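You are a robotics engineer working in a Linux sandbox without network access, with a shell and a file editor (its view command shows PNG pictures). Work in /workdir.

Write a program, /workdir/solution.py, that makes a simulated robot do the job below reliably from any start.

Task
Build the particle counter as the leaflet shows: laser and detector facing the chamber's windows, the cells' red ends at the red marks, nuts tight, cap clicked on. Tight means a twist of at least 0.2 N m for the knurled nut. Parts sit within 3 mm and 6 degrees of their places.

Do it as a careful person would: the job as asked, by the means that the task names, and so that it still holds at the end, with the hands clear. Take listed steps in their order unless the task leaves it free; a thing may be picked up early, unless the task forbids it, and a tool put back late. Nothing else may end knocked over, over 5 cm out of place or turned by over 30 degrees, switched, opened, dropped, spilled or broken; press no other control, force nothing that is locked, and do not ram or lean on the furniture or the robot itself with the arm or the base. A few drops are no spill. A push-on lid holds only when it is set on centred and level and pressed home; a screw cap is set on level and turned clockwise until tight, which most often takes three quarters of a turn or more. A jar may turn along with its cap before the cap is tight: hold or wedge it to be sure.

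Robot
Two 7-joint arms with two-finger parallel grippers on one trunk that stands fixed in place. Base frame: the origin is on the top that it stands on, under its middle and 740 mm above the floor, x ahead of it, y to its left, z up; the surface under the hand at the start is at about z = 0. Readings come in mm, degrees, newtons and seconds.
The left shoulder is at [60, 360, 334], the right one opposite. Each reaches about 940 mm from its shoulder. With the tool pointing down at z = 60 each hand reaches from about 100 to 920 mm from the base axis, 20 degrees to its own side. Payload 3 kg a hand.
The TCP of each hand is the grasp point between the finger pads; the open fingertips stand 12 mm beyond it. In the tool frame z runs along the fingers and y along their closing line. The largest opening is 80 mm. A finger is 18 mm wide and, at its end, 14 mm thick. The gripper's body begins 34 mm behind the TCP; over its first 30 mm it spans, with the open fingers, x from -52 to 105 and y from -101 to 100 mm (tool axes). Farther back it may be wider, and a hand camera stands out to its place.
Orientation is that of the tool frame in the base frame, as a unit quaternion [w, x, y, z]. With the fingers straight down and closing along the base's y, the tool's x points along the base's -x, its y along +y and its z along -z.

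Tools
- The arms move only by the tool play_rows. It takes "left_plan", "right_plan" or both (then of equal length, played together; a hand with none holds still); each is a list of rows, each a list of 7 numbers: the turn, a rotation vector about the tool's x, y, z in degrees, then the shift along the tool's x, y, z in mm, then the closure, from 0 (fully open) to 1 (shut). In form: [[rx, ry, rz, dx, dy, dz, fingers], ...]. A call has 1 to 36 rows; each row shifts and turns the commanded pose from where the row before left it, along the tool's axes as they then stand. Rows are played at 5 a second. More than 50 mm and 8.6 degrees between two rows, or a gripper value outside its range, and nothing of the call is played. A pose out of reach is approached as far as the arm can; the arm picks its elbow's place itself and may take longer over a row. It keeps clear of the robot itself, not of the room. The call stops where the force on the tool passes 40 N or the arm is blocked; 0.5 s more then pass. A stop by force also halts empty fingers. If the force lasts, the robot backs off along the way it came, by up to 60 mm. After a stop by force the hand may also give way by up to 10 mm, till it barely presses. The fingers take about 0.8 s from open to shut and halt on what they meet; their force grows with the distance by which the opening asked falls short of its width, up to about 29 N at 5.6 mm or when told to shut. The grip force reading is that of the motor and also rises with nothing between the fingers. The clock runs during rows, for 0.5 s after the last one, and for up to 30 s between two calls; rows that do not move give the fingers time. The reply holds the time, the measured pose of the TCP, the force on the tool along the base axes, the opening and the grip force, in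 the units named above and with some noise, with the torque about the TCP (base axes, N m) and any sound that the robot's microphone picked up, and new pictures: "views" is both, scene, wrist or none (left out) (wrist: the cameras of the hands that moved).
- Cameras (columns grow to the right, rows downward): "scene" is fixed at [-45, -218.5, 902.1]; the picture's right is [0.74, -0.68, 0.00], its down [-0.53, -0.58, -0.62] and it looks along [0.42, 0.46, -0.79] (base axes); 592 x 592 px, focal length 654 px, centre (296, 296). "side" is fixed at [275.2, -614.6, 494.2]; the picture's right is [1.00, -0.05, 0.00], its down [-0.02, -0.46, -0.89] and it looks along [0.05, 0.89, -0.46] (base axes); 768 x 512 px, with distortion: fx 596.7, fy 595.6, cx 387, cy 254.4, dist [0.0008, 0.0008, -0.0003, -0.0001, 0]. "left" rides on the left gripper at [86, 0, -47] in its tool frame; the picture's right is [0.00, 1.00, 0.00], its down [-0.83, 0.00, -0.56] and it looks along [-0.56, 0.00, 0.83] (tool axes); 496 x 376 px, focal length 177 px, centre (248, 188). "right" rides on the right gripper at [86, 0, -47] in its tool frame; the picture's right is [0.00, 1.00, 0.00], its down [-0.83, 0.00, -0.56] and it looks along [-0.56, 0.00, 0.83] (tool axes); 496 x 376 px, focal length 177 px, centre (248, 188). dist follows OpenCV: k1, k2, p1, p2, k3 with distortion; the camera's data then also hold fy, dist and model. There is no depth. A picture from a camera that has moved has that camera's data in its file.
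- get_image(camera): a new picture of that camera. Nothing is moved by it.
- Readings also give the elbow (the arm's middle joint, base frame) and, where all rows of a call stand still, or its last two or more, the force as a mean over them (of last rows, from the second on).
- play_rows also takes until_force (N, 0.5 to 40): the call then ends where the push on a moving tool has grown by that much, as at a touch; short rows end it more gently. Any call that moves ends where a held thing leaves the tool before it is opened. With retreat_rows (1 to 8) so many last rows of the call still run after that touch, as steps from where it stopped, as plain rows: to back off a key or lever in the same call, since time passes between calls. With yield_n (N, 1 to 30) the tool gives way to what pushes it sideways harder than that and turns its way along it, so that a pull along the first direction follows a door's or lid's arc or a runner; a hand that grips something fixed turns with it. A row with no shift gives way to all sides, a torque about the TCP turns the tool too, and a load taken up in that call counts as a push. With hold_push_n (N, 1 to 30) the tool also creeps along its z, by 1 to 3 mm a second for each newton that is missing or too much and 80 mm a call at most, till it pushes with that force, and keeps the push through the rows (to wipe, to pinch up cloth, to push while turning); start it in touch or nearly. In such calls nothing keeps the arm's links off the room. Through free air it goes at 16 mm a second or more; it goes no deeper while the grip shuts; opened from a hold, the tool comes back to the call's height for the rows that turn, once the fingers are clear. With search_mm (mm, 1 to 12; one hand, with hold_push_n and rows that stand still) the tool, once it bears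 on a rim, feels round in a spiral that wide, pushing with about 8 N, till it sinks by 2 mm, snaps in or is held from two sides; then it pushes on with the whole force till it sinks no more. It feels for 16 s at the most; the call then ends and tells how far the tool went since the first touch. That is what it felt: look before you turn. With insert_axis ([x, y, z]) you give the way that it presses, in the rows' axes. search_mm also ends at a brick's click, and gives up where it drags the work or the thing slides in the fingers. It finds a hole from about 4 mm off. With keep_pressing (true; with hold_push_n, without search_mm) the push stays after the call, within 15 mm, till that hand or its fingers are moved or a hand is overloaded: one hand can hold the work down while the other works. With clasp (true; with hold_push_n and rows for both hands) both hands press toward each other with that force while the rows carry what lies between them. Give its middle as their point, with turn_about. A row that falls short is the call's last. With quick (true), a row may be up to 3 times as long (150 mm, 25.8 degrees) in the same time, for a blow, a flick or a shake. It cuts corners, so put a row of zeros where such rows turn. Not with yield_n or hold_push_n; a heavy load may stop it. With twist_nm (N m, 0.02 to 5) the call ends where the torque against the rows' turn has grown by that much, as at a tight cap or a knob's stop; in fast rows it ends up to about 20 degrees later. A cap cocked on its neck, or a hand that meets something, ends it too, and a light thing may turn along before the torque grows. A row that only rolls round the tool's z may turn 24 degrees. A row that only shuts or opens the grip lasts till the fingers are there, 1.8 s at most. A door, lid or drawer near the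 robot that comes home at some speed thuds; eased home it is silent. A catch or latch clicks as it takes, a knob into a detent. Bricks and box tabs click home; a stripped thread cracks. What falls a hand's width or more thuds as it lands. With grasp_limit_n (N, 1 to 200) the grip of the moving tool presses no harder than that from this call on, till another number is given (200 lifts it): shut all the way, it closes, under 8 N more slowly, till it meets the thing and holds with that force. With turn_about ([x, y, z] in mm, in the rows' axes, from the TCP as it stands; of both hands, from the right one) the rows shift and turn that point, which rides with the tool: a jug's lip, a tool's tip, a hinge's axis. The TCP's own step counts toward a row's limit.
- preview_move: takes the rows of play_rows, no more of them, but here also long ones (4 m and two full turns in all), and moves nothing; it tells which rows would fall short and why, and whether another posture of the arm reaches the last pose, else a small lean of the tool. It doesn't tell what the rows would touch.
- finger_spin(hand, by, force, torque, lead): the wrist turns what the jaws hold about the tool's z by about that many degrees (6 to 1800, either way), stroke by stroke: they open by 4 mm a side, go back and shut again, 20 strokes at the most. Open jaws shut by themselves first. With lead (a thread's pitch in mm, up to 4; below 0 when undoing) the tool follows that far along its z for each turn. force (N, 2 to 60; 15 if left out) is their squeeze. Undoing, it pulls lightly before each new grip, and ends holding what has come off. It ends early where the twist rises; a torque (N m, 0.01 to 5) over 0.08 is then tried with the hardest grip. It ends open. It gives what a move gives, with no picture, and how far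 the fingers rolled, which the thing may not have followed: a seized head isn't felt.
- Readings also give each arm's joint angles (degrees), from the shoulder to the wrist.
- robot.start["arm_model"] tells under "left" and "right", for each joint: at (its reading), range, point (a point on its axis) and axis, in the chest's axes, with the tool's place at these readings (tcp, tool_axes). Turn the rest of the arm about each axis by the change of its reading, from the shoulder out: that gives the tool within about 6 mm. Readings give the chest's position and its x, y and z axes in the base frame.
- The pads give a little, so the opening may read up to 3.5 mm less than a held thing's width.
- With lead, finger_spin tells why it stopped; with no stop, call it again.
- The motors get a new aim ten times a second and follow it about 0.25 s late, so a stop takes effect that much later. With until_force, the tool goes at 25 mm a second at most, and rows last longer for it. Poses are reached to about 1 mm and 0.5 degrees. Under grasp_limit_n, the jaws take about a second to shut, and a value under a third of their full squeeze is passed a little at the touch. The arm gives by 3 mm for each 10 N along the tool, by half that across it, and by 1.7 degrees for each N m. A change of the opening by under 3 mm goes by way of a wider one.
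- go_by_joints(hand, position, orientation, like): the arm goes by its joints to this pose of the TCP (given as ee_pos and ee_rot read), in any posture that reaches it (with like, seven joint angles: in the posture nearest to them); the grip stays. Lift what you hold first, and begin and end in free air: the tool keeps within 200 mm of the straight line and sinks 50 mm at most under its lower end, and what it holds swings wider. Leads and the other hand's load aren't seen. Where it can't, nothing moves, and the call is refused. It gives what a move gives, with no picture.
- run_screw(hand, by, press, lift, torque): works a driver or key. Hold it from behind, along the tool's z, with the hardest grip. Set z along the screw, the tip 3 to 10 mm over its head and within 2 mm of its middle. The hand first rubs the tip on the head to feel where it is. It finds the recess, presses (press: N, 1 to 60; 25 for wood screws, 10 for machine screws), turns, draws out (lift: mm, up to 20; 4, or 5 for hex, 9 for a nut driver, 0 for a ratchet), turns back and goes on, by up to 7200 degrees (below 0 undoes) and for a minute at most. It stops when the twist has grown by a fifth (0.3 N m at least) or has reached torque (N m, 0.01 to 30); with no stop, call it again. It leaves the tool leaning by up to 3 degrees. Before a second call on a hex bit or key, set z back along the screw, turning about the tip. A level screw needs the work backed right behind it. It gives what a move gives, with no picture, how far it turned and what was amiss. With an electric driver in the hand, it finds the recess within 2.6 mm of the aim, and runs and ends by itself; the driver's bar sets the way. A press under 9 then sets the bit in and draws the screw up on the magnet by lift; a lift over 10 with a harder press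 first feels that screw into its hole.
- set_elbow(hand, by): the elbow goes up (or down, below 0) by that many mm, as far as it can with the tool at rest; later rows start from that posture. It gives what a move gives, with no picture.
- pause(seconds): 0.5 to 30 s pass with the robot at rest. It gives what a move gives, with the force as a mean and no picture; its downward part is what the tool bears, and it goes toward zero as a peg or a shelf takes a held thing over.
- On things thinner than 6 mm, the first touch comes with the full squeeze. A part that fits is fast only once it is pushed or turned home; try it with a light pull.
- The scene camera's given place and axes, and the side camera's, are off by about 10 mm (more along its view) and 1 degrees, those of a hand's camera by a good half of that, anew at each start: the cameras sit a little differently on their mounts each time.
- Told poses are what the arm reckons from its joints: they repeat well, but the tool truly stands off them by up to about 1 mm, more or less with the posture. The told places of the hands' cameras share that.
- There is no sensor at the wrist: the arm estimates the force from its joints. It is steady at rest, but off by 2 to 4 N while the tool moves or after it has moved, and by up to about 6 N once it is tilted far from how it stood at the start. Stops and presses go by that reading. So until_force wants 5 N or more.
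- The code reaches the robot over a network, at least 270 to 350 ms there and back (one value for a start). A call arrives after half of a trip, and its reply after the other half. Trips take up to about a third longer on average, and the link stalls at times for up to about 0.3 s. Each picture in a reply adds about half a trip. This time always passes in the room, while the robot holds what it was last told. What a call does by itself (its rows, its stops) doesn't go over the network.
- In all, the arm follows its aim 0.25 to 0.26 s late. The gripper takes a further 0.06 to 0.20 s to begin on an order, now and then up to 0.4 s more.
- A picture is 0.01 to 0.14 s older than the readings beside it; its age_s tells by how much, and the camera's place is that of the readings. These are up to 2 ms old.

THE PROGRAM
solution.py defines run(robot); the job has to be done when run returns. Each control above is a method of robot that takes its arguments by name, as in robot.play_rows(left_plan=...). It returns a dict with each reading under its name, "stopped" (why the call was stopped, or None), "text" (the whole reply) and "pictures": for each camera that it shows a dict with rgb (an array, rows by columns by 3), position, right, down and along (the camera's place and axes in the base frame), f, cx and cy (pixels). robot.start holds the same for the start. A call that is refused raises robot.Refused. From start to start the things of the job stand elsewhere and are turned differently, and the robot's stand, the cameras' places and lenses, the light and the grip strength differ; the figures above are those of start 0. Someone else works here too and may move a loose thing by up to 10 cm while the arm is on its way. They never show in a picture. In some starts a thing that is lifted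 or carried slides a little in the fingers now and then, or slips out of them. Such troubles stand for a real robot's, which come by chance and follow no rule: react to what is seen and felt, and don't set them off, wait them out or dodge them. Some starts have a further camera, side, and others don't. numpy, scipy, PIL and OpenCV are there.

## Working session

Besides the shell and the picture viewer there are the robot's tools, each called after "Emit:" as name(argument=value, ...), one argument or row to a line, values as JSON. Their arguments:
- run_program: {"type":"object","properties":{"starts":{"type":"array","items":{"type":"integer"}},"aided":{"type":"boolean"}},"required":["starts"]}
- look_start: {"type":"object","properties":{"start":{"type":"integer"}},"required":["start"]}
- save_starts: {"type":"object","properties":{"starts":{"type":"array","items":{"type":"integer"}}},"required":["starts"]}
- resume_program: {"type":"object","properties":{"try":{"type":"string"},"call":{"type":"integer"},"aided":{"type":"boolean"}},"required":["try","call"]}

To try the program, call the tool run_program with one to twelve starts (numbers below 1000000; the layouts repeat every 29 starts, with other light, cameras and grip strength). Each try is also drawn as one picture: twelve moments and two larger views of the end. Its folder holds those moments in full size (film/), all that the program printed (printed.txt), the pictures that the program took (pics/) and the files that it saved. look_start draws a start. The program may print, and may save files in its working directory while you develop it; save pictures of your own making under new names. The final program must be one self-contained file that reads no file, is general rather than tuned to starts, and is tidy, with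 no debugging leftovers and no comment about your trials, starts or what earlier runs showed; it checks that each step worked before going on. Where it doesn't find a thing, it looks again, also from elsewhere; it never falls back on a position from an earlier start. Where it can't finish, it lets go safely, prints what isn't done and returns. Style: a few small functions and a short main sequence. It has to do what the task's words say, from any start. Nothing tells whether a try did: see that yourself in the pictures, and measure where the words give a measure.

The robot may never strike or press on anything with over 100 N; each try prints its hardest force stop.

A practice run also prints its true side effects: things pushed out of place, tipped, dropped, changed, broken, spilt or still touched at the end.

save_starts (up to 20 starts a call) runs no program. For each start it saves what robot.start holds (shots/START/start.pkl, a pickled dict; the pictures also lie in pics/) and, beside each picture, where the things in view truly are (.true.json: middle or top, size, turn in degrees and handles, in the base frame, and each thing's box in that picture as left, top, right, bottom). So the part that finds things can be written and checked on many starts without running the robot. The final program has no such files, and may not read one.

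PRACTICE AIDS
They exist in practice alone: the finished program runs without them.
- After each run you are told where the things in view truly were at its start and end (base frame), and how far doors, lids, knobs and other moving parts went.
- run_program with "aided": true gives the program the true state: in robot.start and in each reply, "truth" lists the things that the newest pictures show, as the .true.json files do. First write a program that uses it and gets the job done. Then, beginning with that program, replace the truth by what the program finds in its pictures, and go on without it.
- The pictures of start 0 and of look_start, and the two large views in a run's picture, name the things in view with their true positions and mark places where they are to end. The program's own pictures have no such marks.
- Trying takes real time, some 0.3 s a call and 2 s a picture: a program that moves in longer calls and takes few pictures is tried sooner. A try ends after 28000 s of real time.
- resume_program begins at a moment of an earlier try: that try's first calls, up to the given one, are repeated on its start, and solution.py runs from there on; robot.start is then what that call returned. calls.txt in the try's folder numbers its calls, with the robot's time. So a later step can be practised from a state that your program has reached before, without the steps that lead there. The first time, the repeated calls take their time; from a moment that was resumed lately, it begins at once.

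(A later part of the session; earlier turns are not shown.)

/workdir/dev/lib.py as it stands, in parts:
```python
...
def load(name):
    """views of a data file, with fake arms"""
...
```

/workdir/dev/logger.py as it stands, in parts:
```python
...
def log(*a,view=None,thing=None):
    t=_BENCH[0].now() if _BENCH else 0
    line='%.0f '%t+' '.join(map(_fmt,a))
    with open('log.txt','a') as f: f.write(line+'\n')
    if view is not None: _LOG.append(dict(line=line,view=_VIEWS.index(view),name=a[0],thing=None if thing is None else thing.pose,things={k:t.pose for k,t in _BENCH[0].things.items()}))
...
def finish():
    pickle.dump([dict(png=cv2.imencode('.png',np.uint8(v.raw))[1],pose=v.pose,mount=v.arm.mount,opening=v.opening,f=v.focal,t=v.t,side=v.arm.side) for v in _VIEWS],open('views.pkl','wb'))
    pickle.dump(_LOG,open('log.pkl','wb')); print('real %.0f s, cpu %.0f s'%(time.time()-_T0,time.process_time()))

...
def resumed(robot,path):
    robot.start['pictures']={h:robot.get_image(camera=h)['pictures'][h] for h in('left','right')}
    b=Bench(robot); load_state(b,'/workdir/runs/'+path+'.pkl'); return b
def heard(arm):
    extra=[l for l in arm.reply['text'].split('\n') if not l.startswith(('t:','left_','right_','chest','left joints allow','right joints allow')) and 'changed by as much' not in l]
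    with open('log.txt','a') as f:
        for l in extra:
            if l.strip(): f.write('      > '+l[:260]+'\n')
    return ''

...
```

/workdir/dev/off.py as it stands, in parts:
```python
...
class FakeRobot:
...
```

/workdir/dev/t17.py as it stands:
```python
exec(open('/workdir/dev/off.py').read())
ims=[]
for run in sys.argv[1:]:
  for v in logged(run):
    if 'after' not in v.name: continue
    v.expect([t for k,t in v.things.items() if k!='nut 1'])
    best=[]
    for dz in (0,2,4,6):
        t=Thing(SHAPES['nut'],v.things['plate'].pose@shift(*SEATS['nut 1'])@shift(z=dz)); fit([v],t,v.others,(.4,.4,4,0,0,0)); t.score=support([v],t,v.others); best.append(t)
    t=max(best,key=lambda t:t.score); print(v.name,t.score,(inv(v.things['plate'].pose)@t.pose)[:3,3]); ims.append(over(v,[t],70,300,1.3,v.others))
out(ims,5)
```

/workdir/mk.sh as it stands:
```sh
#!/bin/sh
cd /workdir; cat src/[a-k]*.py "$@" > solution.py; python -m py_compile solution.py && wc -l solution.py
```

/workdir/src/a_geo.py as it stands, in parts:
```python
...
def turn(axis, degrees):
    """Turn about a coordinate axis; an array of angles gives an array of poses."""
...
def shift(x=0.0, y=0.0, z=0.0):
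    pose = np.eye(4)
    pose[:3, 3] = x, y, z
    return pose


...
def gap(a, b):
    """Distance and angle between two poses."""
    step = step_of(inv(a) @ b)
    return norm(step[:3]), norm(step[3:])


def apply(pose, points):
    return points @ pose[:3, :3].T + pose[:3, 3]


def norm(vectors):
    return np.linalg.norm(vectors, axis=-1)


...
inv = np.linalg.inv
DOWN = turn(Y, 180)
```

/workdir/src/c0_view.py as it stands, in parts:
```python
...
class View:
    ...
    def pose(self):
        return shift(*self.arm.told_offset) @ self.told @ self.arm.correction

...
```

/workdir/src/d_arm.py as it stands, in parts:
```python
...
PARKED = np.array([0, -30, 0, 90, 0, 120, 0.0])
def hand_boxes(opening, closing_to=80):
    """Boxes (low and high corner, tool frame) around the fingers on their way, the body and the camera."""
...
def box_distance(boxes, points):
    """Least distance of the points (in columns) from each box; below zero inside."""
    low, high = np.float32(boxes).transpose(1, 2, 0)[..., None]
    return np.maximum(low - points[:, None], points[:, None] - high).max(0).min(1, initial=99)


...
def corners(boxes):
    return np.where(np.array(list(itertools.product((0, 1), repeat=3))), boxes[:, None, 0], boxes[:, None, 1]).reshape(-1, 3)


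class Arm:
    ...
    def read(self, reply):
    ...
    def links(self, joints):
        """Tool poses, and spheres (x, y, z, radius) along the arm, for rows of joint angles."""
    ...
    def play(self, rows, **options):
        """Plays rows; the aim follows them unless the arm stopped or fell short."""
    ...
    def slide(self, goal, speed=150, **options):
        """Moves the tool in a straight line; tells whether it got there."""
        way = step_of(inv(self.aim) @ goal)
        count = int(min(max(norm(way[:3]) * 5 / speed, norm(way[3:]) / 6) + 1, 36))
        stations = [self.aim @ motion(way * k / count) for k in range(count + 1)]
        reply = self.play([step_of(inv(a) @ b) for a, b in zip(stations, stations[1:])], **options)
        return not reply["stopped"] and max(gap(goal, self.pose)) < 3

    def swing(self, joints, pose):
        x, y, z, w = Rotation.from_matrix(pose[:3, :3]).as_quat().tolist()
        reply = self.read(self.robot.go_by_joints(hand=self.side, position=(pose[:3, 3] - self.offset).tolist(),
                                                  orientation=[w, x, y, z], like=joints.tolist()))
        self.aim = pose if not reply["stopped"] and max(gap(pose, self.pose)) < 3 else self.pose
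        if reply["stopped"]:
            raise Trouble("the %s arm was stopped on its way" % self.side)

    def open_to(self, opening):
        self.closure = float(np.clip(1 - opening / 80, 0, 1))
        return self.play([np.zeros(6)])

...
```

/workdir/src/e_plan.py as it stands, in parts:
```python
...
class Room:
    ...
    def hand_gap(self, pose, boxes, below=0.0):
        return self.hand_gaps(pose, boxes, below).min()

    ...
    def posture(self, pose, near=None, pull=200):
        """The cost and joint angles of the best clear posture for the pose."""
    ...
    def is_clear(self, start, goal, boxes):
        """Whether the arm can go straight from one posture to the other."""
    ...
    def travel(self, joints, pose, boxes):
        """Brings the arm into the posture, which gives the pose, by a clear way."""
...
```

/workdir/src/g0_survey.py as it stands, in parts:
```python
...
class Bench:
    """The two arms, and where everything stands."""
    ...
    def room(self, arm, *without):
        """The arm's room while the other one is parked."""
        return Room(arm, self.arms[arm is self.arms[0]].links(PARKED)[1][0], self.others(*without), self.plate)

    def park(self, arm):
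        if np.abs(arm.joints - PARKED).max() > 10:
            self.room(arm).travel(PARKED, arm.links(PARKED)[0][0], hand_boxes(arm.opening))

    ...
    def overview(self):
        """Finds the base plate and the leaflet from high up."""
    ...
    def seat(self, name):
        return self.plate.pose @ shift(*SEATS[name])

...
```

```bash
cd /workdir; cat runs/022_start9/log.txt | cut -c1-170
```

```text
1062 start ang -29.74 [326.5 -1.5 51.3] w 25.20 [-1.5 -1.2 6.3] Tz -0.17 None
1066 up ang -10.14 [326.4 -1.7 108.2] w 33.20 [-0.4 -2.7 -0.1] Tz -0.30 None
1067 nut 1 after
1070 air 0.10 22 ang -22.43 [326.0 -1.2 109.0] w 33.20 [-0.2 -0.6 1.6] Tz -0.13 None
1073 air 0.10 5.50 ang -22.18 [326.4 -1.8 108.9] w 33.20 [-0.3 -1.1 1.4] Tz -0.11 None
1076 air 0.05 5.50 ang -22.02 [326.6 -1.5 108.8] w 33.20 [-2.1 -1.3 0.4] Tz -0.11 None
1079 air 0.20 22 ang -22.43 [326.0 -2.0 108.9] w 33.20 [-0.4 -2.0 0.7] Tz -0.19 None
1084 down ang 3.81 [326.5 -1.5 42.9] w 33.20 [1.0 -1.2 1.5] Tz -0.07 None
1095 five 0 ang 4.13 [326.5 -1.9 42.5] w 32.60 [-0.5 -0.2 1.1] Tz -0.15 None
1096 nut 1 after
1109 five 1 ang 3.97 [326.5 -1.3 42.9] w 32.90 [-0.4 -0.7 1.5] Tz -0.15 None
1121 five 2 ang 3.97 [326.5 -1.8 42.5] w 33.20 [-0.5 -0.1 -0.4] Tz -0.11 None
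1132 five 3 ang 4.13 [327.0 -1.6 42.8] w 32.70 [1.4 -0.9 1.7] Tz -0.12 None
1145 five 4 ang 3.97 [326.2 -1.8 42.4] w 32.80 [-0.8 -0.8 1.5] Tz -0.15 None
1157 five 5 ang 3.89 [326.7 -2.0 42.5] w 33.20 [-0.3 -0.5 -0.2] Tz -0.12 None
1170 five 6 ang 4.13 [326.7 -1.8 43.0] w 32.70 [-1.0 0.6 1.7] Tz -0.21 None
1171 nut 1 after
1183 five 7 ang 4.13 [326.2 -1.8 42.5] w 32.60 [-0.2 -0.9 1.5] Tz -0.13 None
1196 five 8 ang 4.13 [326.4 -1.5 42.8] w 33.10 [-0.8 0.0 2.1] Tz -0.23 None
1208 five 9 ang 3.97 [326.1 -1.6 42.9] w 32.80 [-0.4 -2.0 1.2] Tz -0.12 None
1220 five 10 ang 3.89 [326.9 -1.6 42.9] w 32.50 [1.0 -0.4 0.3] Tz -0.12 None
1232 five 11 ang 4.21 [326.6 -1.4 42.7] w 33.10 [-2.3 -0.9 1.9] Tz -0.10 None
1244 five 12 ang 4.21 [327.1 -1.9 42.8] w 32.90 [-0.7 1.4 2.0] Tz -0.11 None
1245 nut 1 after
1258 five 13 ang 3.97 [327.0 -2.0 42.5] w 32.50 [0.3 -0.1 0.0] Tz -0.18 None
1270 five 14 ang 3.89 [327.1 -1.5 43.1] w 33.10 [0.5 -2.0 0.7] Tz -0.09 None
1282 five 15 ang 3.89 [326.3 -1.9 43.0] w 32.80 [-0.9 -0.8 0.6] Tz -0.16 None
1293 five 16 ang 3.97 [326.5 -1.4 42.5] w 32.50 [-1.9 -0.6 1.2] Tz -0.18 None
1305 five 17 ang 3.89 [326.3 -1.4 43.3] w 33.00 [-0.5 1.1 2.0] Tz -0.21 None
1317 five 18 ang 3.89 [326.1 -1.6 43.1] w 32.90 [-0.2 0.9 2.2] Tz -0.30 None
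1318 nut 1 after
1330 five 19 ang 3.81 [326.3 -1.9 43.0] w 32.70 [0.5 0.1 0.7] Tz -0.26 None
1343 five 20 ang 3.97 [326.6 -1.3 42.7] w 32.50 [-0.6 -0.1 1.6] Tz -0.07 None
1345 five 21 ang -0.16 [326.4 -1.1 42.5] w 25.70 [-1.2 -0.5 1.7] Tz 0.00 the torque grew by the amount asked
      > stopped in row 3 (left hand): the torque grew by the amount asked; the commanded pose is now the measured one
1346 rest ang -0.16 [326.4 -1.1 42.6] w 25.60 [-2.7 1.1 2.9] Tz -0.07 None
1348 open ang -0.65 [326.4 -1.0 42.5] w 32.60 [-0.9 0.7 1.0] Tz -0.19 None
1349 nut 1 after
1352 shut ang 3.49 [326.6 -2.0 43.3] w 25.50 [-2.3 -0.3 -0.2] Tz -0.20 None
1357 slow 0.30 ang -16.99 [326.6 -1.2 43.5] w 25.90 [-1.1 -0.2 -0.4] Tz 0.06 None
1359 rest ang -17.25 [326.6 -1.2 43.5] w 25.90 [0.7 0.1 -1.1] Tz -0.08 None
1361 open ang -17.25 [326.6 -1.2 43.4] w 32.90 [-0.8 -0.4 -1.2] Tz -0.08 None
1364 shut ang 3.49 [326.6 -1.2 43.7] w 25.50 [-0.1 -0.1 2.0] Tz -0.15 None
1368 slow 0.30 ang -17.09 [326.7 -1.1 43.6] w 26.00 [0.3 0.0 1.3] Tz -0.10 None
1370 rest ang -17.25 [326.7 -1.1 43.6] w 26.00 [0.2 0.2 0.7] Tz -0.14 None
1372 open ang -17.41 [326.6 -1.1 43.6] w 33.00 [0.4 0.0 1.0] Tz -0.13 None
1374 shut ang 3.49 [326.5 -2.0 43.0] w 25.50 [-2.4 -0.7 -0.2] Tz -0.22 None
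1379 slow 0.40 ang -16.99 [326.4 -1.3 43.1] w 26.00 [-1.7 -1.0 1.8] Tz 0.00 None
1381 rest ang -17.41 [326.4 -1.3 43.1] w 26.00 [-0.1 0.2 1.8] Tz -0.08 None
1382 open ang -17.57 [326.4 -1.3 43.1] w 33.00 [-0.6 -0.4 0.3] Tz -0.12 None
1386 shut ang 3.32 [326.4 -1.5 43.5] w 25.50 [-0.4 -1.5 1.3] Tz -0.25 None
1390 slow 0.50 ang -17.09 [326.3 -1.7 43.4] w 26.00 [-1.0 -1.3 0.0] Tz -0.03 None
1392 rest ang -17.25 [326.3 -1.7 43.4] w 26.00 [0.4 -0.6 1.0] Tz -0.16 None
1393 open ang -17.25 [326.3 -1.7 43.4] w 33.00 [-0.9 -1.2 -0.6] Tz -0.15 None
1394 nut 1 after
```

```bash
cd /workdir; rm -f v/s.png; sed -i "s/for run in ('020_start9','021_start9')/for run in sys.argv[1:]/; /bd=Thing/d" dev/t17.py; python dev/t17.py 022_start9; grep -n "" runs/022_start9/calls.txt | sed -n 472,484p
```

```text
1067 nut 1 after 0.5777220052897563 [-44.26 -51.87  29.87]
1096 nut 1 after 0.39667153718878856 [-44.27 -52.14  29.73]
1171 nut 1 after 0.37283507396872667 [-44.28 -52.16  28.28]
1245 nut 1 after 0.37794232015665863 [-44.24 -52.13  26.01]
1318 nut 1 after 0.41057764997798896 [-44.07 -52.16  24.18]
1349 nut 1 after 0.4231147875063402 [-44.4  -52.08  24.27]
1394 nut 1 after 0.48020123088806577 [-44.42 -52.01  24.5 ]
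472:472 1293.1 s play_rows
473:473 1304.6 s play_rows
474:474 1317.3 s play_rows
475:475 1318.4 s play_rows
476:476 1330.2 s play_rows
477:477 1343.0 s play_rows
478:478 1344.7 s play_rows
479:479 1346.5 s pause
480:480 1347.8 s play_rows
481:481 1348.9 s play_rows
482:482 1350.1 s play_rows
483:483 1351.6 s play_rows
484:484 1357.2 s play_rows
```

View /workdir/v/s.png

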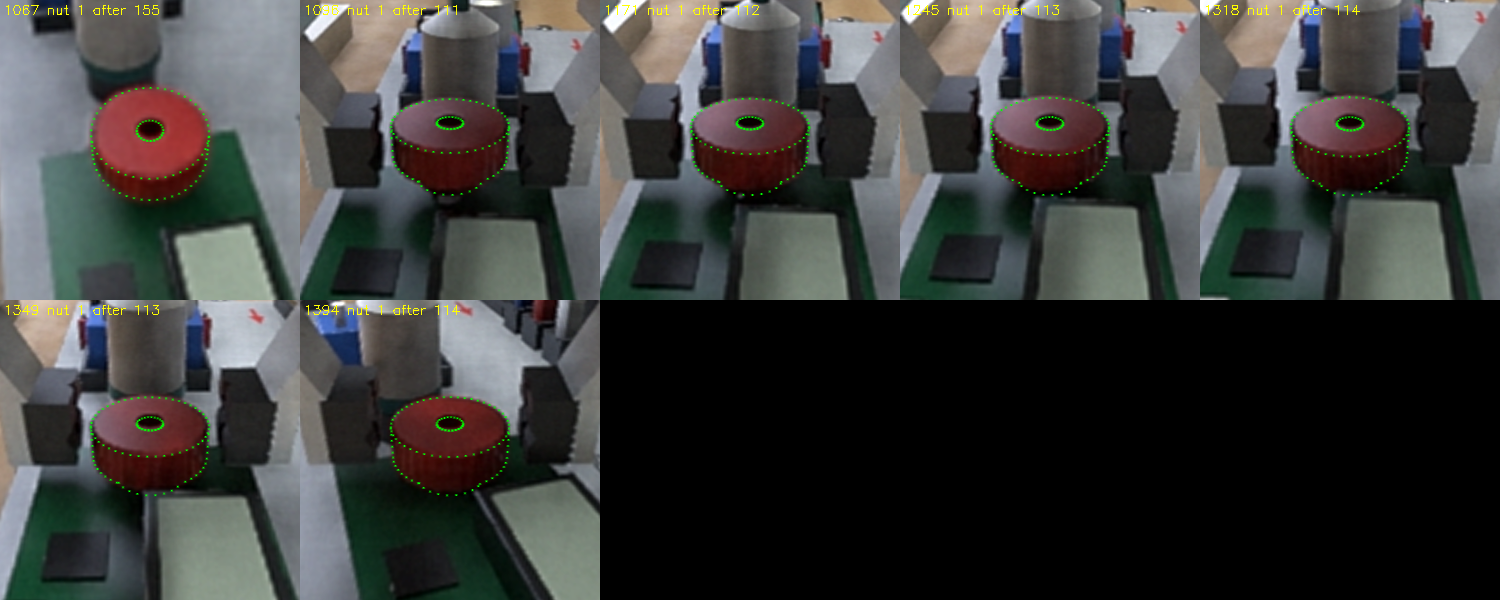

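```bash
cd /workdir; cat > dev/main2.py <<'EOF'
def run(robot):
    b=resumed(robot,'022_start9/tight')
    arm=b.arms[0]; name='nut 1'
    try:
        def ang(): return (np.degrees(np.arctan2(arm.pose[1,1],arm.pose[0,1]))+90)%180-90
        def say(*a):
            r=arm.reply; log(*a,'ang',ang(),'w',arm.opening,'g',r['left_grip_force'],'Tz %.2f'%r['left_torque'][2],r['stopped'],(re.findall(r'in row \d+',r['text'])+[''])[0])
        c=b.seat(name)[:3,3]
        def at(a,z): return shift(c[0],c[1],z)@turn(Z,a+90)@DOWN
        off=0 if gap(at(ang(),50),arm.pose)[1]<10 else 180
        arm.closure=1-33/80
        def stroke(tw,step,start=4):
            arm.slide(at(start+off,43.5)); arm.open_to(0); arm.play([np.r_[0,0,0,0,0,step]]*int(22/abs(step)),twist_nm=tw); say('stroke',tw,step); arm.open_to(33)
        for tw,step in((.2,11),(.3,11),(.4,11),(.5,11),(.7,11),(.4,22),(.6,22),(.2,5.5),(.3,5.5),(.4,5.5),(.15,1.5),(.2,1.5)): stroke(tw,step)
        arm.slide(at(4+off,43.5)); arm.read(robot.finger_spin(hand='left',by=15,torque=0.3,lead=1,force=30)); say('spin'); heard(arm); arm.aim=arm.pose; arm.open_to(33)
        for tw,step in((.15,-5.5),(.2,-5.5),(.3,-5.5),(.4,-5.5),(.6,-11),(.15,-5.5),(.15,-5.5)): stroke(tw,step,-18)
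        for tw,step in((.15,5.5),(.15,5.5),(.15,5.5),(.15,5.5),(.2,5.5),(.3,5.5),(.3,5.5)): stroke(tw,step)
    except Exception: traceback.print_exc(-2)
    finally: finish()
EOF
./mk.sh dev/logger.py dev/main2.py
```

```text
1606 solution.py
```

Emit:
resume_program(
  try="022_start9",
  call=480,
)

```text
start 9: the program ran to its end; ended at 1507 s after 109 calls; force stops 0; side effects: none; picture: runs/023_start9/film.png
truly, at the start (base frame, mm): focusing lens middle [338.0, 403.0, 31.0], turned -91.0 degrees; aperture plate middle [336.0, 349.0, 31.0], turned -91.0 degrees; shaping lens middle [335.0, 295.0, 31.0], turned -91.0 degrees; beam stop middle [338.0, 430.0, 31.0], turned -91.0 degrees; collecting lens middle [336.0, 322.0, 31.0], turned -91.0 degrees; detector plate middle [337.0, 376.0, 31.0], turned -91.0 degrees; laser module middle [121.0, 163.0, 18.0], turned 77.0 degrees; scattering chamber middle [228.0, 331.0, 23.0], turned -116.0 degrees; sheath sleeve middle [474.0, 95.0, 12.0], turned -27.0 degrees; sample jet middle [255.0, 269.0, 20.0], turned -166.0 degrees; exhaust capsule middle [199.0, -57.0, 28.0], turned -146.0 degrees; air pump middle [551.0, -196.0, 22.0], turned 37.0 degrees; battery cell middle [146.0, -242.0, 9.0], turned 109.0 degrees; battery cell middle [252.0, -129.0, 9.0], turned -131.0 degrees; spacer sleeve middle [150.0, 50.0, 7.0], turned -29.0 degrees; spacer sleeve middle [109.0, 55.0, 7.0], turned -40.0 degrees
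truly, at the end (base frame, mm): focusing lens middle [420.0, 128.0, 29.0], turned -90.0 degrees; aperture plate middle [420.0, 106.0, 29.0], turned -89.0 degrees; shaping lens middle [420.0, 84.0, 29.0], turned -90.0 degrees; beam stop middle [420.0, -6.0, 29.0], turned -89.0 degrees; collecting lens middle [420.0, -32.0, 29.0], turned -89.0 degrees; detector plate middle [420.0, -62.0, 29.0], turned -90.0 degrees; laser module middle [420.0, 164.0, 26.0], turned -91.0 degrees; scattering chamber middle [420.0, 39.0, 31.0], turned -90.0 degrees; sheath sleeve middle [420.0, 38.0, 54.0], turned -27.0 degrees; sample jet middle [420.0, 38.0, 71.0], turned 150.0 degrees; exhaust capsule middle [327.0, 48.0, 36.0], turned -131.0 degrees; air pump middle [327.0, 90.0, 30.0], turned -90.0 degrees; battery cell middle [146.0, -242.0, 9.0], turned 109.0 degrees; battery cell middle [345.0, 157.0, 17.0], turned -90.0 degrees; spacer sleeve middle [327.0, -78.0, 15.0], turned -139.0 degrees; display board middle [326.0, -39.0, 28.0], turned -90.0 degrees
real 455 s, cpu 1 s
```

```bash
cd /workdir; cat runs/023_start9/log.txt | cut -c1-200
```

```text
1353 stroke 0.20 11 ang -0.49 w 25.60 g 36.10 Tz -0.01 the torque grew by the amount asked in row 2
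1358 stroke 0.30 11 ang -18.55 w 25.90 g 36.60 Tz -0.10 None 
1364 stroke 0.40 11 ang -18.23 w 25.90 g 35.50 Tz -0.21 None 
1370 stroke 0.50 11 ang -18.23 w 25.90 g 36.10 Tz -0.05 None 
1376 stroke 0.70 11 ang -18.14 w 25.90 g 35.40 Tz -0.20 None 
1381 stroke 0.40 22 ang -18.55 w 26.00 g 36.30 Tz -0.16 None 
1386 stroke 0.60 22 ang -18.30 w 26.00 g 36.00 Tz -0.09 None 
1392 stroke 0.20 5.50 ang -0.97 w 25.50 g 36.50 Tz -0.13 the torque grew by the amount asked in row 3
1397 stroke 0.30 5.50 ang -2.92 w 25.60 g 35.80 Tz -0.04 the torque grew by the amount asked in row 3
1403 stroke 0.40 5.50 ang -18.14 w 26.00 g 35.90 Tz 0.01 None 
1410 stroke 0.15 1.50 ang -1.13 w 25.50 g 36.10 Tz -0.25 the torque grew by the amount asked in row 5
1415 stroke 0.20 1.50 ang -0.16 w 25.50 g 36.50 Tz -0.15 the torque grew by the amount asked in row 5
1430 spin ang -2.59 w 40.60 g 0.00 Tz -0.16 the twist at the wrist rose to the torqu 
      > fingers rolled: 1.0
      > strokes: 2
      > stopped: the twist at the wrist rose to the torque asked for
1435 stroke 0.15 -5.50 ang -18.14 w 26.00 g 35.90 Tz -0.23 the torque grew by the amount asked in row 2
1440 stroke 0.20 -5.50 ang -17.25 w 26.00 g 35.80 Tz -0.13 the torque grew by the amount asked in row 2
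1446 stroke 0.30 -5.50 ang 2.92 w 25.50 g 36.20 Tz -0.10 the torque grew by the amount asked in row 4
1453 stroke 0.40 -5.50 ang 3.24 w 25.50 g 36.30 Tz -0.39 None 
1459 stroke 0.60 -11 ang 3.40 w 25.50 g 35.90 Tz -0.42 None 
1464 stroke 0.15 -5.50 ang -17.25 w 25.90 g 35.90 Tz -0.03 the torque grew by the amount asked in row 2
1470 stroke 0.15 -5.50 ang -17.50 w 26.00 g 35.50 Tz -0.13 the torque grew by the amount asked in row 2
1475 stroke 0.15 5.50 ang 1.30 w 25.50 g 36.10 Tz -0.30 the torque grew by the amount asked in row 2
1480 stroke 0.15 5.50 ang -1.30 w 25.50 g 36.20 Tz -0.11 the torque grew by the amount asked in row 3
1485 stroke 0.15 5.50 ang 1.13 w 25.50 g 36.40 Tz -0.20 the torque grew by the amount asked in row 2
1490 stroke 0.15 5.50 ang 0.65 w 25.50 g 35.70 Tz -0.10 the torque grew by the amount asked in row 3
1495 stroke 0.20 5.50 ang 0.65 w 25.50 g 36.20 Tz -0.19 the torque grew by the amount asked in row 3
1500 stroke 0.30 5.50 ang -0.89 w 25.50 g 36.00 Tz -0.03 the torque grew by the amount asked in row 3
1506 stroke 0.30 5.50 ang -17.98 w 25.90 g 35.50 Tz 0.05 None 
```

```bash
cd /workdir; cat runs/*/swings.txt | awk '{print $23, $24}' | sort | uniq -c; grep -h refused runs/*/swings.txt | cut -d' ' -f1-15 | sort -u | wc -l; python - <<'EOF'
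import pickle,numpy as np
s=pickle.load(open('/workdir/shots/9/start.pkl','rb')); print(np.array(s['arm_model']['left']['range']).tolist()); print(s['text'][-900:])
EOF
grep -h -i "refus" runs/*/calls.txt runs/*/printed.txt | cut -c1-260 | sed 's/^[0-9]* [0-9.]* s//' | sort | uniq -c | sort -rn | head -5
```

```text
    468 ok 
     34 refused it_found_no_way_there;_nothing_moved
      1 stopped 
26
[[-164.0, 164.0], [-99.0, 99.0], [-164.0, 164.0], [6.0, 174.0], [-164.0, 164.0], [-33.0, 179.0], [-209.0, 119.0]]
t: 0.0
left_ee_pos: [523.3, 360.1, 336.4]
left_ee_rot: [0.0, 0.0, 1.0, 0.0]
left_wrist_force: [0.0, 0.0, 0.0]
left_torque: [0.0, 0.0, 0.0]
left_grip_width: 80.0
left_grip_force: 0.0
left_joint angles: [-0.4, -14.6, 0.3, 134.1, 0.1, 60.5, -0.1]
left_elbow: [60.0, 360.1, 661.1]
right_ee_pos: [588.6, -170.6, 307.4]
right_ee_rot: [0.0, -0.002, 1.0, -0.001]
right_wrist_force: [0.0, 0.0, 0.0]
right_torque: [0.0, 0.0, 0.0]
right_grip_width: 80.0
right_grip_force: 0.0
right_joint angles: [14.6, 3.7, 5.2, 117.6, -0.5, 58.7, 19.9]
right_elbow: [157.1, -327.0, 644.0]
chest position: [-0.1, 0.0, 334.0]
chest axes: [[1.0, 0.0, 0.0], [0.0, 1.0, 0.0], [0.0, 0.0, 1.0]]
      1 ['Refused', '__class__', '__delattr__', '__dict__', '__dir__', '__doc__', '__eq__', '__firstlineno__', '__format__', '__ge__', '__getattr__', '__getattribute__', '__getstate__', '__gt__', '__hash__', '__init__', '__init_subclass__', '__le__', '__lt__', '__modu
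      1 (65, -70, 150) 90 [  51.   -0.   39.  151.    0.   30. -181.] REFUSED it found no way there; nothing moved
      1 (230, 360, 150) 0 [  57.  -21.  -44.  168.  151.  -31. -139.] REFUSED it found no way there; nothing moved
      1 (120, -230, 150) 0 [ 77.  22.   7. 118.  -4.  40.  87.] REFUSED it found no way there; nothing moved
```

```bash
cd /workdir; cat > dev/t18.py <<'EOF'
exec(open('/workdir/dev/off.py').read())
st=pickle.load(open('/workdir/shots/9/start.pkl','rb')); b=Bench(FakeRobot(st)); A={a.side:a for a in b.arms}
def cats(side,q):
    a=A[side]; o=A['left' if side=='right' else 'right']; T,S=a.links(q); T=T[0]; S=S[0]; O=o.links(PARKED)[1][0]; r=[]
    hb=hand_boxes(40)
    for n in (side,o.side,'post'):
        P=apply(b.things[n].pose,b.things[n].shape.points)
        r.append(box_distance(hb,apply(inv(T),P).T).min()); r.append((cKDTree(P).query(S[6:,:3])[0]-S[6:,3]).min())
    r.append((norm(S[4:,None,:3]-O[:,:3])-O[:,3]-S[4:,None,3]).min())
    r.append((norm(S[11:,None,:3]-S[:4,:3])-S[:4,3]-S[11:,None,3]).min())
    return np.array(r),T
rows={}
for f in glob.glob('/workdir/runs/*/swings.txt'):
    for l in open(f):
        w=l.split(); q=np.array(w[1:22],float).reshape(3,7); rows[w[0],tuple(q[1].round())]=(w[22],q,f.split('/')[3])
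print('hand-own arm-own hand-oth arm-oth hand-post arm-post arm-arm wrist-upper')
ok=[]
for (side,_),(res,q,run) in rows.items():
    c,T=cats(side,q[1])
    if res=='ok': ok.append(c)
    elif res=='refused': print(side[0],c.round().astype(int),q[1].round().astype(int),T[:3,3].round().astype(int),'dq',int(abs(q[1]-q[0]).max()),run[:3])
print(np.sort(ok,0)[:6].round())
EOF
python dev/t18.py
```

```text
hand-own arm-own hand-oth arm-oth hand-post arm-post arm-arm wrist-upper
r [ 14  59  99 285  86  46 246  61] [ 58  12  24 164 146 -21   7] [ 144 -234   74] dq 17 019
r [ 14  59  99 285  99  46 246  61] [  58   12   24  164  146  -21 -173] [ 144 -234   74] dq 32 019
r [ 21  84  99 302  99  93 259  73] [  42   11   29  161  145  -25 -184] [ 187 -227   88] dq 16 019
l [ 99 225   8  67  99 136  31 321] [  51   36   28  117   -2   30 -175] [ 149 -236   75] dq 11 019
l [ 99 224   8  66  99 127  30 321] [ 64  33  16 116  12  31  -5] [ 148 -236   76] dq 21 019
l [ 99 224  21  68  95 130  32 321] [ 64  33  16 116  12  31 -16] [ 151 -236   77] dq 10 019
r [  8  66  99 437  99 203 387  51] [  72   15  -38  163 -147  -24 -107] [ 147 -236   75] dq 19 019
r [  8  66  99 437  99 203 387  51] [  72   15  -38  163 -147  -24   73] [ 147 -236   75] dq 88 019
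r [ 30  89  99 430  99 202 382  65] [  71   13  -38  161 -140  -20   29] [ 183 -206   70] dq 22 019
[[18. 23. 24. 49. 10.  1. 30.  6.]
 [25. 31. 29. 51. 13. 12. 35. 42.]
 [26. 48. 35. 64. 15. 14. 39. 52.]
 [33. 49. 35. 71. 17. 19. 42. 53.]
 [39. 52. 36. 74. 18. 20. 43. 55.]
 [40. 58. 36. 74. 19. 21. 48. 57.]]
```

```bash
cd /workdir; cat > dev/t19.py <<'EOF'
import json,glob,numpy as np
for n in range(29):
    tr={}
    for f in glob.glob(f'/workdir/shots/{n}/**/*.true.json',recursive=True):
        j=json.load(open(f)); j=j if isinstance(j,list) else j.get('things')
        for t in j: tr[t['name'],tuple(t['centre'])]=t
    o=[]
    for (name,c),t in tr.items():
        d=np.hypot(c[0]-60,abs(c[1])-360); p=np.hypot(c[0],c[1])
        if d<200: o.append(f"{name.split()[-1]}({c[0]:.0f},{c[1]:.0f})d{d:.0f}")
        if p<130: o.append(f"{name.split()[-1]}({c[0]:.0f},{c[1]:.0f})p{p:.0f}")
        if t['tilt']: o.append(f"{name.split()[-1]}T{t['tilt']:.0f}")
        if abs(c[1])>560: o.append(f"{name.split()[-1]}({c[0]:.0f},{c[1]:.0f})far")
    print(n,len(tr),' '.join(o))
EOF
python dev/t19.py
```

```text
0 16 lens(341,579)far stop(338,606)far module(488,589)far sleeve(501,674)far sleeve(204,249)d182
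1 16 lens(357,592)far stop(362,619)far plate(352,565)far chamber(263,698)far capsule(197,256)d172 cellT147
2 16 chamber(221,366)d161
3 16 lens(362,697)far plate(366,643)far lens(370,589)far stop(359,724)far lens(368,616)far plate(364,670)far chamber(226,670)far sleeve(467,704)far capsule(95,545)d188 cell(113,20)p115
4 16 lens(339,689)far plate(341,635)far lens(342,581)far stop(339,716)far lens(342,608)far plate(340,662)far chamber(172,638)far sleeve(525,682)far capsule(278,568)far cell(81,169)d192 sleeve(158,433)d122
5 16 module(201,376)d142 cell(109,-205)d163 cell(228,-300)d178
6 16 sleeve(185,279)d149 cell(188,-269)d157 cellT80
7 16 module(388,622)far capsule(220,436)d177 sleeve(140,192)d186 sleeve(172,329)d116
8 16 chamber(197,283)d157 capsule(241,399)d185 capsuleT91 pump(65,-60)p88 cell(116,-225)d146 sleeve(128,232)d145
9 16 chamber(228,331)d170 cell(146,-242)d146 sleeve(109,55)p122
10 16 chamber(205,403)d151 sleeve(114,40)p121 capsule(143,214)d168 cellT166 cell(101,-200)d165
11 16 lens(352,615)far plate(353,561)far stop(351,642)far plate(352,588)far chamber(98,493)d138 sleeve(234,590)far jet(224,247)d199 capsule(428,563)far cell(121,7)p121
12 16 capsule(158,203)d185 pump(120,-238)d136
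13 16 module(120,-32)p124 jetT90 cell(226,-285)d182
14 16 chamber(55,176)d184 jet(204,312)d152 cellT57
15 16 
16 16 module(191,264)d162 sleeve(124,200)d172 sleeve(70,57)p90
17 16 chamber(210,323)d154
18 16 plate(245,327)d188 lens(222,278)d182 lens(233,302)d182 plate(257,351)d197 chamber(196,473)d177 cell(158,-205)d183
19 16 cell(180,-231)d176
20 16 chamber(159,198)d190 cellT45
21 16 lens(421,668)far plate(425,614)far lens(429,561)far stop(419,695)far lens(427,587)far plate(423,641)far module(574,627)far chamber(282,728)far sleeve(137,592)far
22 16 chamber(223,305)d172 cell(168,-230)d169 sleeve(176,370)d116
23 16 jet(162,254)d147
24 16 cellT8
25 16 chamber(124,217)d157 sleeve(189,-273)d156
26 16 chamber(127,208)d166 cell(254,-362)d194
27 16 module(194,288)d152 chamber(198,371)d138 cell(146,-227)d158
28 16 module(107,-51)p119 capsuleT20
```

```bash
cd /workdir; cat > dev/main3.py <<'EOF'
def run(robot):
    b=Bench(robot); rng=np.random.default_rng(int(abs(robot.start['left_ee_pos'][0]*10+robot.start['pictures']['left']['rgb'].sum())))
    try:
        b.overview(); hb=hand_boxes(30); n=0
        for arm in b.arms: arm.open_to(30)
        for arm in b.arms:
            other=b.arms[arm is b.arms[0]]; b.park(other); room=b.room(arm); done=0
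            for _ in range(3000):
                u=rng.random(); own=u<.5; post=u>.85
                c=np.zeros(2) if post else (arm if own else other).shoulder[:2]
                az=rng.uniform(-110,110); d=rng.uniform(65,130) if post else rng.uniform(105,190); out=np.r_[np.cos(np.radians(az)),np.sin(np.radians(az)),0]
                pose=shift(*(np.r_[c,rng.uniform(75,95)]+d*out))@turn(Z,rng.uniform(0,360))@turn(Y,rng.choice([0,15,25,35,45,55,65])*rng.choice([-1,1]))@DOWN
                if apply(pose,corners(hb))[:,2].min()<60 or room.hand_gap(pose,hb,20)<1: continue
                cost,j=room.posture(pose)
                if cost>22: continue
                safe=shift(*(out*90+(0,0,30)))@pose; c2,j2=room.posture(safe,j,25)
                if j2 is None or not room.is_clear(j2,j,hb): continue
                try: room.travel(j2,safe,hb)
                except NoWay: continue
                except Trouble: continue
                try:
                    for s in (.5,.75,1): q=j2+(j-j2)*s; arm.swing(q,arm.links(q)[0][0])
                    dn=(-arm.pose[2,:3]*7).tolist()
                    r=robot.preview_move(**{arm.side+'_plan':[[0,0,0,*dn,arm.closure]]*9})
                    with open('preview.txt','a') as f: f.write(arm.side+' '+' '.join('%.1f'%x for x in arm.joints)+' | '+r['text'].replace('\n',' / ')+'\n')
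                except robot.Refused: pass
                except Trouble: pass
                done+=1
                if done>=45: break
    except Exception: traceback.print_exc(-2)
    finally: finish()
EOF
./mk.sh dev/logger.py dev/main3.py; python - <<'EOF'
import json,glob
for n in (15,13,19,24,17,2):
    for f in glob.glob(f'/workdir/shots/{n}/**/*scene*.true.json',recursive=True):
        j=json.load(open(f)); j=j if isinstance(j,list) else j.get('things')
        print(n,[t['centre'] for t in j if t['name']=='aperture plate'])
EOF
```

```text
1618 solution.py
15 [[346.0, 343.0, 31.0]]
13 [[336.0, 265.0, 31.0]]
19 [[304.0, 309.0, 31.0]]
24 [[375.0, 209.0, 31.0]]
17 [[303.0, 248.0, 31.0]]
2 [[391.0, 324.0, 31.0]]
```

Emit:
run_program(
  starts=[15,13,19],
)

```text
start 15: the program ran to its end; ended at 844 s after 456 calls; force stops 2, the hardest at 61 N; side effects: im bottle0 tipped; im bottle1 tipped; im bottle2 tipped; im bottle3 tipped; im bottle0 was pushed out of place; im bottle2 was pushed out of place; picture: runs/024_start15/film.png
truly, at the start (base frame, mm): focusing lens middle [345.0, 397.0, 31.0], turned -89.0 degrees; aperture plate middle [346.0, 343.0, 31.0], turned -89.0 degrees; shaping lens middle [347.0, 289.0, 31.0], turned -89.0 degrees; beam stop middle [345.0, 424.0, 31.0], turned -89.0 degrees; collecting lens middle [346.0, 316.0, 31.0], turned -89.0 degrees; detector plate middle [346.0, 370.0, 31.0], turned -89.0 degrees; laser module middle [160.0, -87.0, 18.0], turned -93.0 degrees; scattering chamber middle [137.0, 164.0, 23.0], turned 113.0 degrees; sheath sleeve middle [238.0, 244.0, 12.0], turned -108.0 degrees; sample jet middle [390.0, 27.0, 28.0], turned 20.0 degrees; exhaust capsule middle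 [463.0, 355.0, 28.0], turned 33.0 degrees; air pump middle [412.0, -222.0, 22.0], turned 2.0 degrees; battery cell middle [339.0, -319.0, 9.0], turned -116.0 degrees; battery cell middle [283.0, -215.0, 16.0], turned 90.0 degrees; spacer sleeve middle [344.0, -151.0, 7.0], turned 108.0 degrees; spacer sleeve middle [447.0, 242.0, 7.0], turned -68.0 degrees
truly, at the end (base frame, mm): focusing lens middle [411.0, 346.0, 31.0], turned -102.0 degrees; aperture plate middle [385.0, 276.0, 30.0], turned -112.0 degrees; shaping lens middle [378.0, 212.0, 13.0], turned 78.0 degrees; beam stop middle [417.0, 372.0, 31.0], turned -102.0 degrees; collecting lens middle [386.0, 249.0, 24.0], turned -92.0 degrees; detector plate middle [405.0, 319.0, 31.0], turned -102.0 degrees; laser module middle [182.0, -69.0, 18.0], turned -114.0 degrees; scattering chamber middle [219.0, 176.0, 23.0], turned 68.0 degrees; sheath sleeve middle [238.0, 244.0, 12.0], turned -108.0 degrees; sample jet middle [390.0, 27.0, 28.0], turned 20.0 degrees; exhaust capsule middle [463.0, 355.0, 28.0], turned 33.0 degrees; air pump middle [412.0, -222.0, 22.0], turned 2.0 degrees; battery cell middle [339.0, -319.0, 9.0], turned -116.0 degrees; battery cell middle [283.0, -215.0, 16.0], turned 90.0 degrees; spacer sleeve middle [344.0, -151.0, 7.0], turned 108.0 degrees; spacer sleeve middle [447.0, 242.0, 7.0], turned -68.0 degrees
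real 484 s, cpu 9 s

start 13: the program ran to its end; ended at 904 s after 529 calls; force stops 0; side effects: im bottle0 tipped; im bottle2 tipped; im bottle2 was pushed out of place; im bottle0 was pushed out of place; picture: runs/024_start13/film.png
truly, at the start (base frame, mm): focusing lens middle [333.0, 319.0, 31.0], turned -87.0 degrees; aperture plate middle [336.0, 265.0, 31.0], turned -87.0 degrees; shaping lens middle [338.0, 211.0, 31.0], turned -87.0 degrees; beam stop middle [332.0, 346.0, 31.0], turned -87.0 degrees; collecting lens middle [337.0, 238.0, 31.0], turned -87.0 degrees; detector plate middle [334.0, 292.0, 31.0], turned -87.0 degrees; laser module middle [120.0, -32.0, 18.0], turned -61.0 degrees; scattering chamber middle [449.0, 452.0, 23.0], turned 86.0 degrees; sheath sleeve middle [136.0, 36.0, 12.0], turned 156.0 degrees; sample jet middle [490.0, -22.0, 8.0], turned 91.0 degrees; exhaust capsule middle [246.0, -22.0, 28.0], turned -38.0 degrees; air pump middle [531.0, -168.0, 22.0], turned 105.0 degrees; battery cell middle [329.0, -213.0, 9.0], turned 49.0 degrees; battery cell middle [226.0, -285.0, 16.0], turned 109.0 degrees; spacer sleeve middle [258.0, 178.0, 7.0], turned -94.0 degrees; spacer sleeve middle [143.0, 125.0, 7.0], turned 56.0 degrees
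truly, at the end (base frame, mm): focusing lens middle [374.0, 294.0, 31.0], turned -90.0 degrees; aperture plate middle [409.0, 225.0, 13.0], turned 180.0 degrees; shaping lens middle [374.0, 169.0, 18.0], turned 90.0 degrees; beam stop middle [374.0, 321.0, 31.0], turned -90.0 degrees; collecting lens middle [373.0, 203.0, 28.0], turned -90.0 degrees; detector plate middle [373.0, 255.0, 24.0], turned -93.0 degrees; laser module middle [120.0, -32.0, 18.0], turned -61.0 degrees; scattering chamber middle [449.0, 452.0, 23.0], turned 86.0 degrees; sheath sleeve middle [136.0, 36.0, 12.0], turned 156.0 degrees; sample jet middle [490.0, -22.0, 8.0], turned 91.0 degrees; exhaust capsule middle [246.0, -22.0, 28.0], turned -38.0 degrees; air pump middle [531.0, -168.0, 22.0], turned 105.0 degrees; battery cell middle [329.0, -213.0, 9.0], turned 49.0 degrees; battery cell middle [226.0, -285.0, 16.0], turned 109.0 degrees; spacer sleeve middle [258.0, 178.0, 7.0], turned -94.0 degrees; spacer sleeve middle [143.0, 125.0, 7.0], turned 56.0 degrees
real 523 s, cpu 8 s

start 19: the program ran to its end; ended at 982 s after 548 calls; force stops 6, the hardest at 59 N; side effects: none; picture: runs/024_start19/film.png
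truly, at the start (base frame, mm): focusing lens middle [326.0, 358.0, 31.0], turned -115.0 degrees; aperture plate middle [304.0, 309.0, 31.0], turned -115.0 degrees; shaping lens middle [281.0, 259.0, 31.0], turned -115.0 degrees; beam stop middle [337.0, 382.0, 31.0], turned -115.0 degrees; collecting lens middle [292.0, 284.0, 31.0], turned -115.0 degrees; detector plate middle [315.0, 333.0, 31.0], turned -115.0 degrees; laser module middle [284.0, 494.0, 18.0], turned 63.0 degrees; scattering chamber middle [135.0, 134.0, 23.0], turned 81.0 degrees; sheath sleeve middle [235.0, 58.0, 12.0], turned 57.0 degrees; sample jet middle [493.0, 117.0, 20.0], turned 9.0 degrees; exhaust capsule middle [453.0, -57.0, 36.0], turned -17.0 degrees; air pump middle [236.0, -163.0, 22.0], turned -94.0 degrees; battery cell middle [180.0, -231.0, 9.0], turned -179.0 degrees; battery cell middle [302.0, -274.0, 16.0], turned 76.0 degrees; spacer sleeve middle [329.0, -178.0, 7.0], turned 122.0 degrees; spacer sleeve middle [403.0, -165.0, 7.0], turned 40.0 degrees
truly, at the end (base frame, mm): focusing lens middle [395.0, 267.0, 31.0], turned -161.0 degrees; aperture plate middle [341.0, 243.0, 35.0], turned -161.0 degrees; shaping lens middle [298.0, 233.0, 31.0], turned -161.0 degrees; beam stop middle [421.0, 277.0, 31.0], turned -161.0 degrees; collecting lens middle [400.0, 224.0, 11.0], turned -71.0 degrees; detector plate middle [359.0, 254.0, 31.0], turned -161.0 degrees; laser module middle [284.0, 494.0, 18.0], turned 63.0 degrees; scattering chamber middle [90.0, 55.0, 23.0], turned 34.0 degrees; sheath sleeve middle [235.0, 58.0, 12.0], turned 57.0 degrees; sample jet middle [493.0, 117.0, 20.0], turned 9.0 degrees; exhaust capsule middle [453.0, -57.0, 36.0],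 turned -17.0 degrees; air pump middle [211.0, -110.0, 22.0], turned -31.0 degrees; battery cell middle [180.0, -231.0, 9.0], turned -179.0 degrees; battery cell middle [302.0, -274.0, 16.0], turned 76.0 degrees; spacer sleeve middle [329.0, -178.0, 7.0], turned 122.0 degrees; spacer sleeve middle [403.0, -165.0, 7.0], turned 40.0 degrees
real 568 s, cpu 11 s
```

```bash
cd /workdir; cut -d'|' -f2 runs/024_start*/preview.txt | sed 's/[0-9.]\+/N/g' | cut -c1-330 | sort | uniq -c | sort -rn | head -8; cat runs/024*/swings.txt | awk '{print $23}' | sort | uniq -c; grep -A1 STOPPED runs/024*/log.txt | cut -c1-210 | grep -v '^--' | head -20
```

```text
    127  every row is in reach
      3  left hand would fall short: row N, N, N, N, N, N, N (row N: the arm would meet the robot's body; short by N mm and N degrees; no clear posture reaches the last pose from here; it does with the tool turned by [-N, N, N] degrees about the base axes)
      1  right hand would fall short: row N, N, N, N, N, N, N, N, N (row N: the arm would meet the robot's body; short by N mm and N degrees; no clear posture reaches the last pose from here; it does with the tool turned by [-N, N, N] degrees about the base axes)
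      1  right hand would fall short: row N, N, N, N, N, N, N, N (row N: the arm would meet the robot's body; short by N mm and N degrees; no clear posture reaches the last pose from here; it does with the tool turned by [N, N, N] degrees about the base axes)
      1  right hand would fall short: row N, N, N, N, N, N, N (row N: the arm would meet the robot's body; short by N mm and N degrees; no clear posture reaches the last pose from here; it does with the tool turned by [N, N, -N] degrees about the base axes)
      1  right hand would fall short: row N, N, N, N, N, N (row N: the arm would meet the robot's body; short by N mm and N degrees; no clear posture reaches the last pose from here; it does with the tool turned by [N, N, N] degrees about the base axes)
      1  right hand would fall short: row N, N, N, N, N (row N: the arm would meet the robot's body; short by N mm and N degrees; another posture of the arm reaches the last pose)
      1  right hand would fall short: row N (row N: the arm would meet the robot's body; short by N mm and N degrees; no clear posture reaches the last pose from here; it does with the tool turned by [-N, N, N] degrees about the base axes)
   1092 ok
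    278 refused
     10 stopped
runs/024_start15/log.txt:89 STOPPED left [46.0 15.0 -9.0 160.0 130.0 -25.0 -193.0] [57.0 38.0 12.0 96.0 2.0 58.0 37.0] [46.0 20.0 -5.0 148.0 118.0 -13.0 -165.0]
runs/024_start15/log.txt-      > stops so far: 1, the hardest at 40 N
runs/024_start15/log.txt:712 STOPPED right [55.0 50.0 18.0 80.0 10.0 90.0 31.0] [34.0 50.0 41.0 112.0 -32.0 50.0 11.0] [43.0 49.0 31.0 98.0 -14.0 68.0 20.0]
runs/024_start15/log.txt-      > stops so far: 2, the hardest at 61 N
runs/024_start19/log.txt:39 STOPPED left [2.0 14.0 -26.0 161.0 -143.0 -24.0 -3.0] [23.0 24.0 46.0 116.0 27.0 82.0 45.0] [5.0 14.0 -21.0 160.0 -135.0 -18.0 -2.0]
runs/024_start19/log.txt-      > stops so far: 1, the hardest at 40 N
runs/024_start19/log.txt:41 STOPPED left [5.0 14.0 -21.0 160.0 -135.0 -18.0 -2.0] [45.0 18.0 31.0 140.0 12.0 17.0 -67.0] [15.0 14.0 -12.0 156.0 -108.0 -12.0 -13.0]
runs/024_start19/log.txt-      > stops so far: 2, the hardest at 40 N
runs/024_start19/log.txt:43 STOPPED left [15.0 14.0 -12.0 156.0 -108.0 -12.0 -13.0] [110.0 26.0 -80.0 158.0 63.0 86.0 3.0] [20.0 14.0 -16.0 158.0 -101.0 -9.0 -13.0]
runs/024_start19/log.txt-      > stops so far: 3, the hardest at 59 N
runs/024_start19/log.txt:48 STOPPED left [20.0 14.0 -16.0 158.0 -101.0 -9.0 -13.0] [34.0 3.0 -26.0 156.0 -83.0 6.0 -45.0] [25.0 10.0 -20.0 157.0 -90.0 -3.0 -31.0]
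runs/024_start19/log.txt-      > stops so far: 3, the hardest at 59 N
runs/024_start19/log.txt:257 STOPPED left [35.0 7.0 38.0 161.0 96.0 38.0 19.0] [73.0 -16.0 -103.0 152.0 145.0 -29.0 -97.0] [69.0 -18.0 -96.0 153.0 139.0 -29.0 -90.0]
runs/024_start19/log.txt-      > the left forearm leant on something, up to 28 N
runs/024_start19/log.txt:357 STOPPED left [23.0 -74.0 8.0 172.0 8.0 81.0 -155.0] [-68.0 -30.0 0.0 90.0 0.0 120.0 -12.0] [-42.0 -43.0 2.0 114.0 3.0 109.0 -54.0]
runs/024_start19/log.txt-      > stops so far: 5, the hardest at 59 N
runs/024_start19/log.txt:664 STOPPED right [-79.0 -36.0 11.0 160.0 -18.0 105.0 -26.0] [83.0 16.0 -66.0 151.0 -145.0 -26.0 83.0] [12.0 -9.0 -23.0 170.0 -71.0 57.0 2.0]
runs/024_start19/log.txt-      > stops so far: 6, the hardest at 59 N
runs/024_start19/log.txt:683 STOPPED right [-22.0 -65.0 -70.0 151.0 -57.0 88.0 -94.0] [-31.0 35.0 40.0 160.0 -130.0 -23.0 -169.0] [-56.0 -7.0 -17.0 172.0 -103.0 -5.0 -184.0]
runs/024_start19/log.txt-      > stops so far: 7, the hardest at 59 N
```

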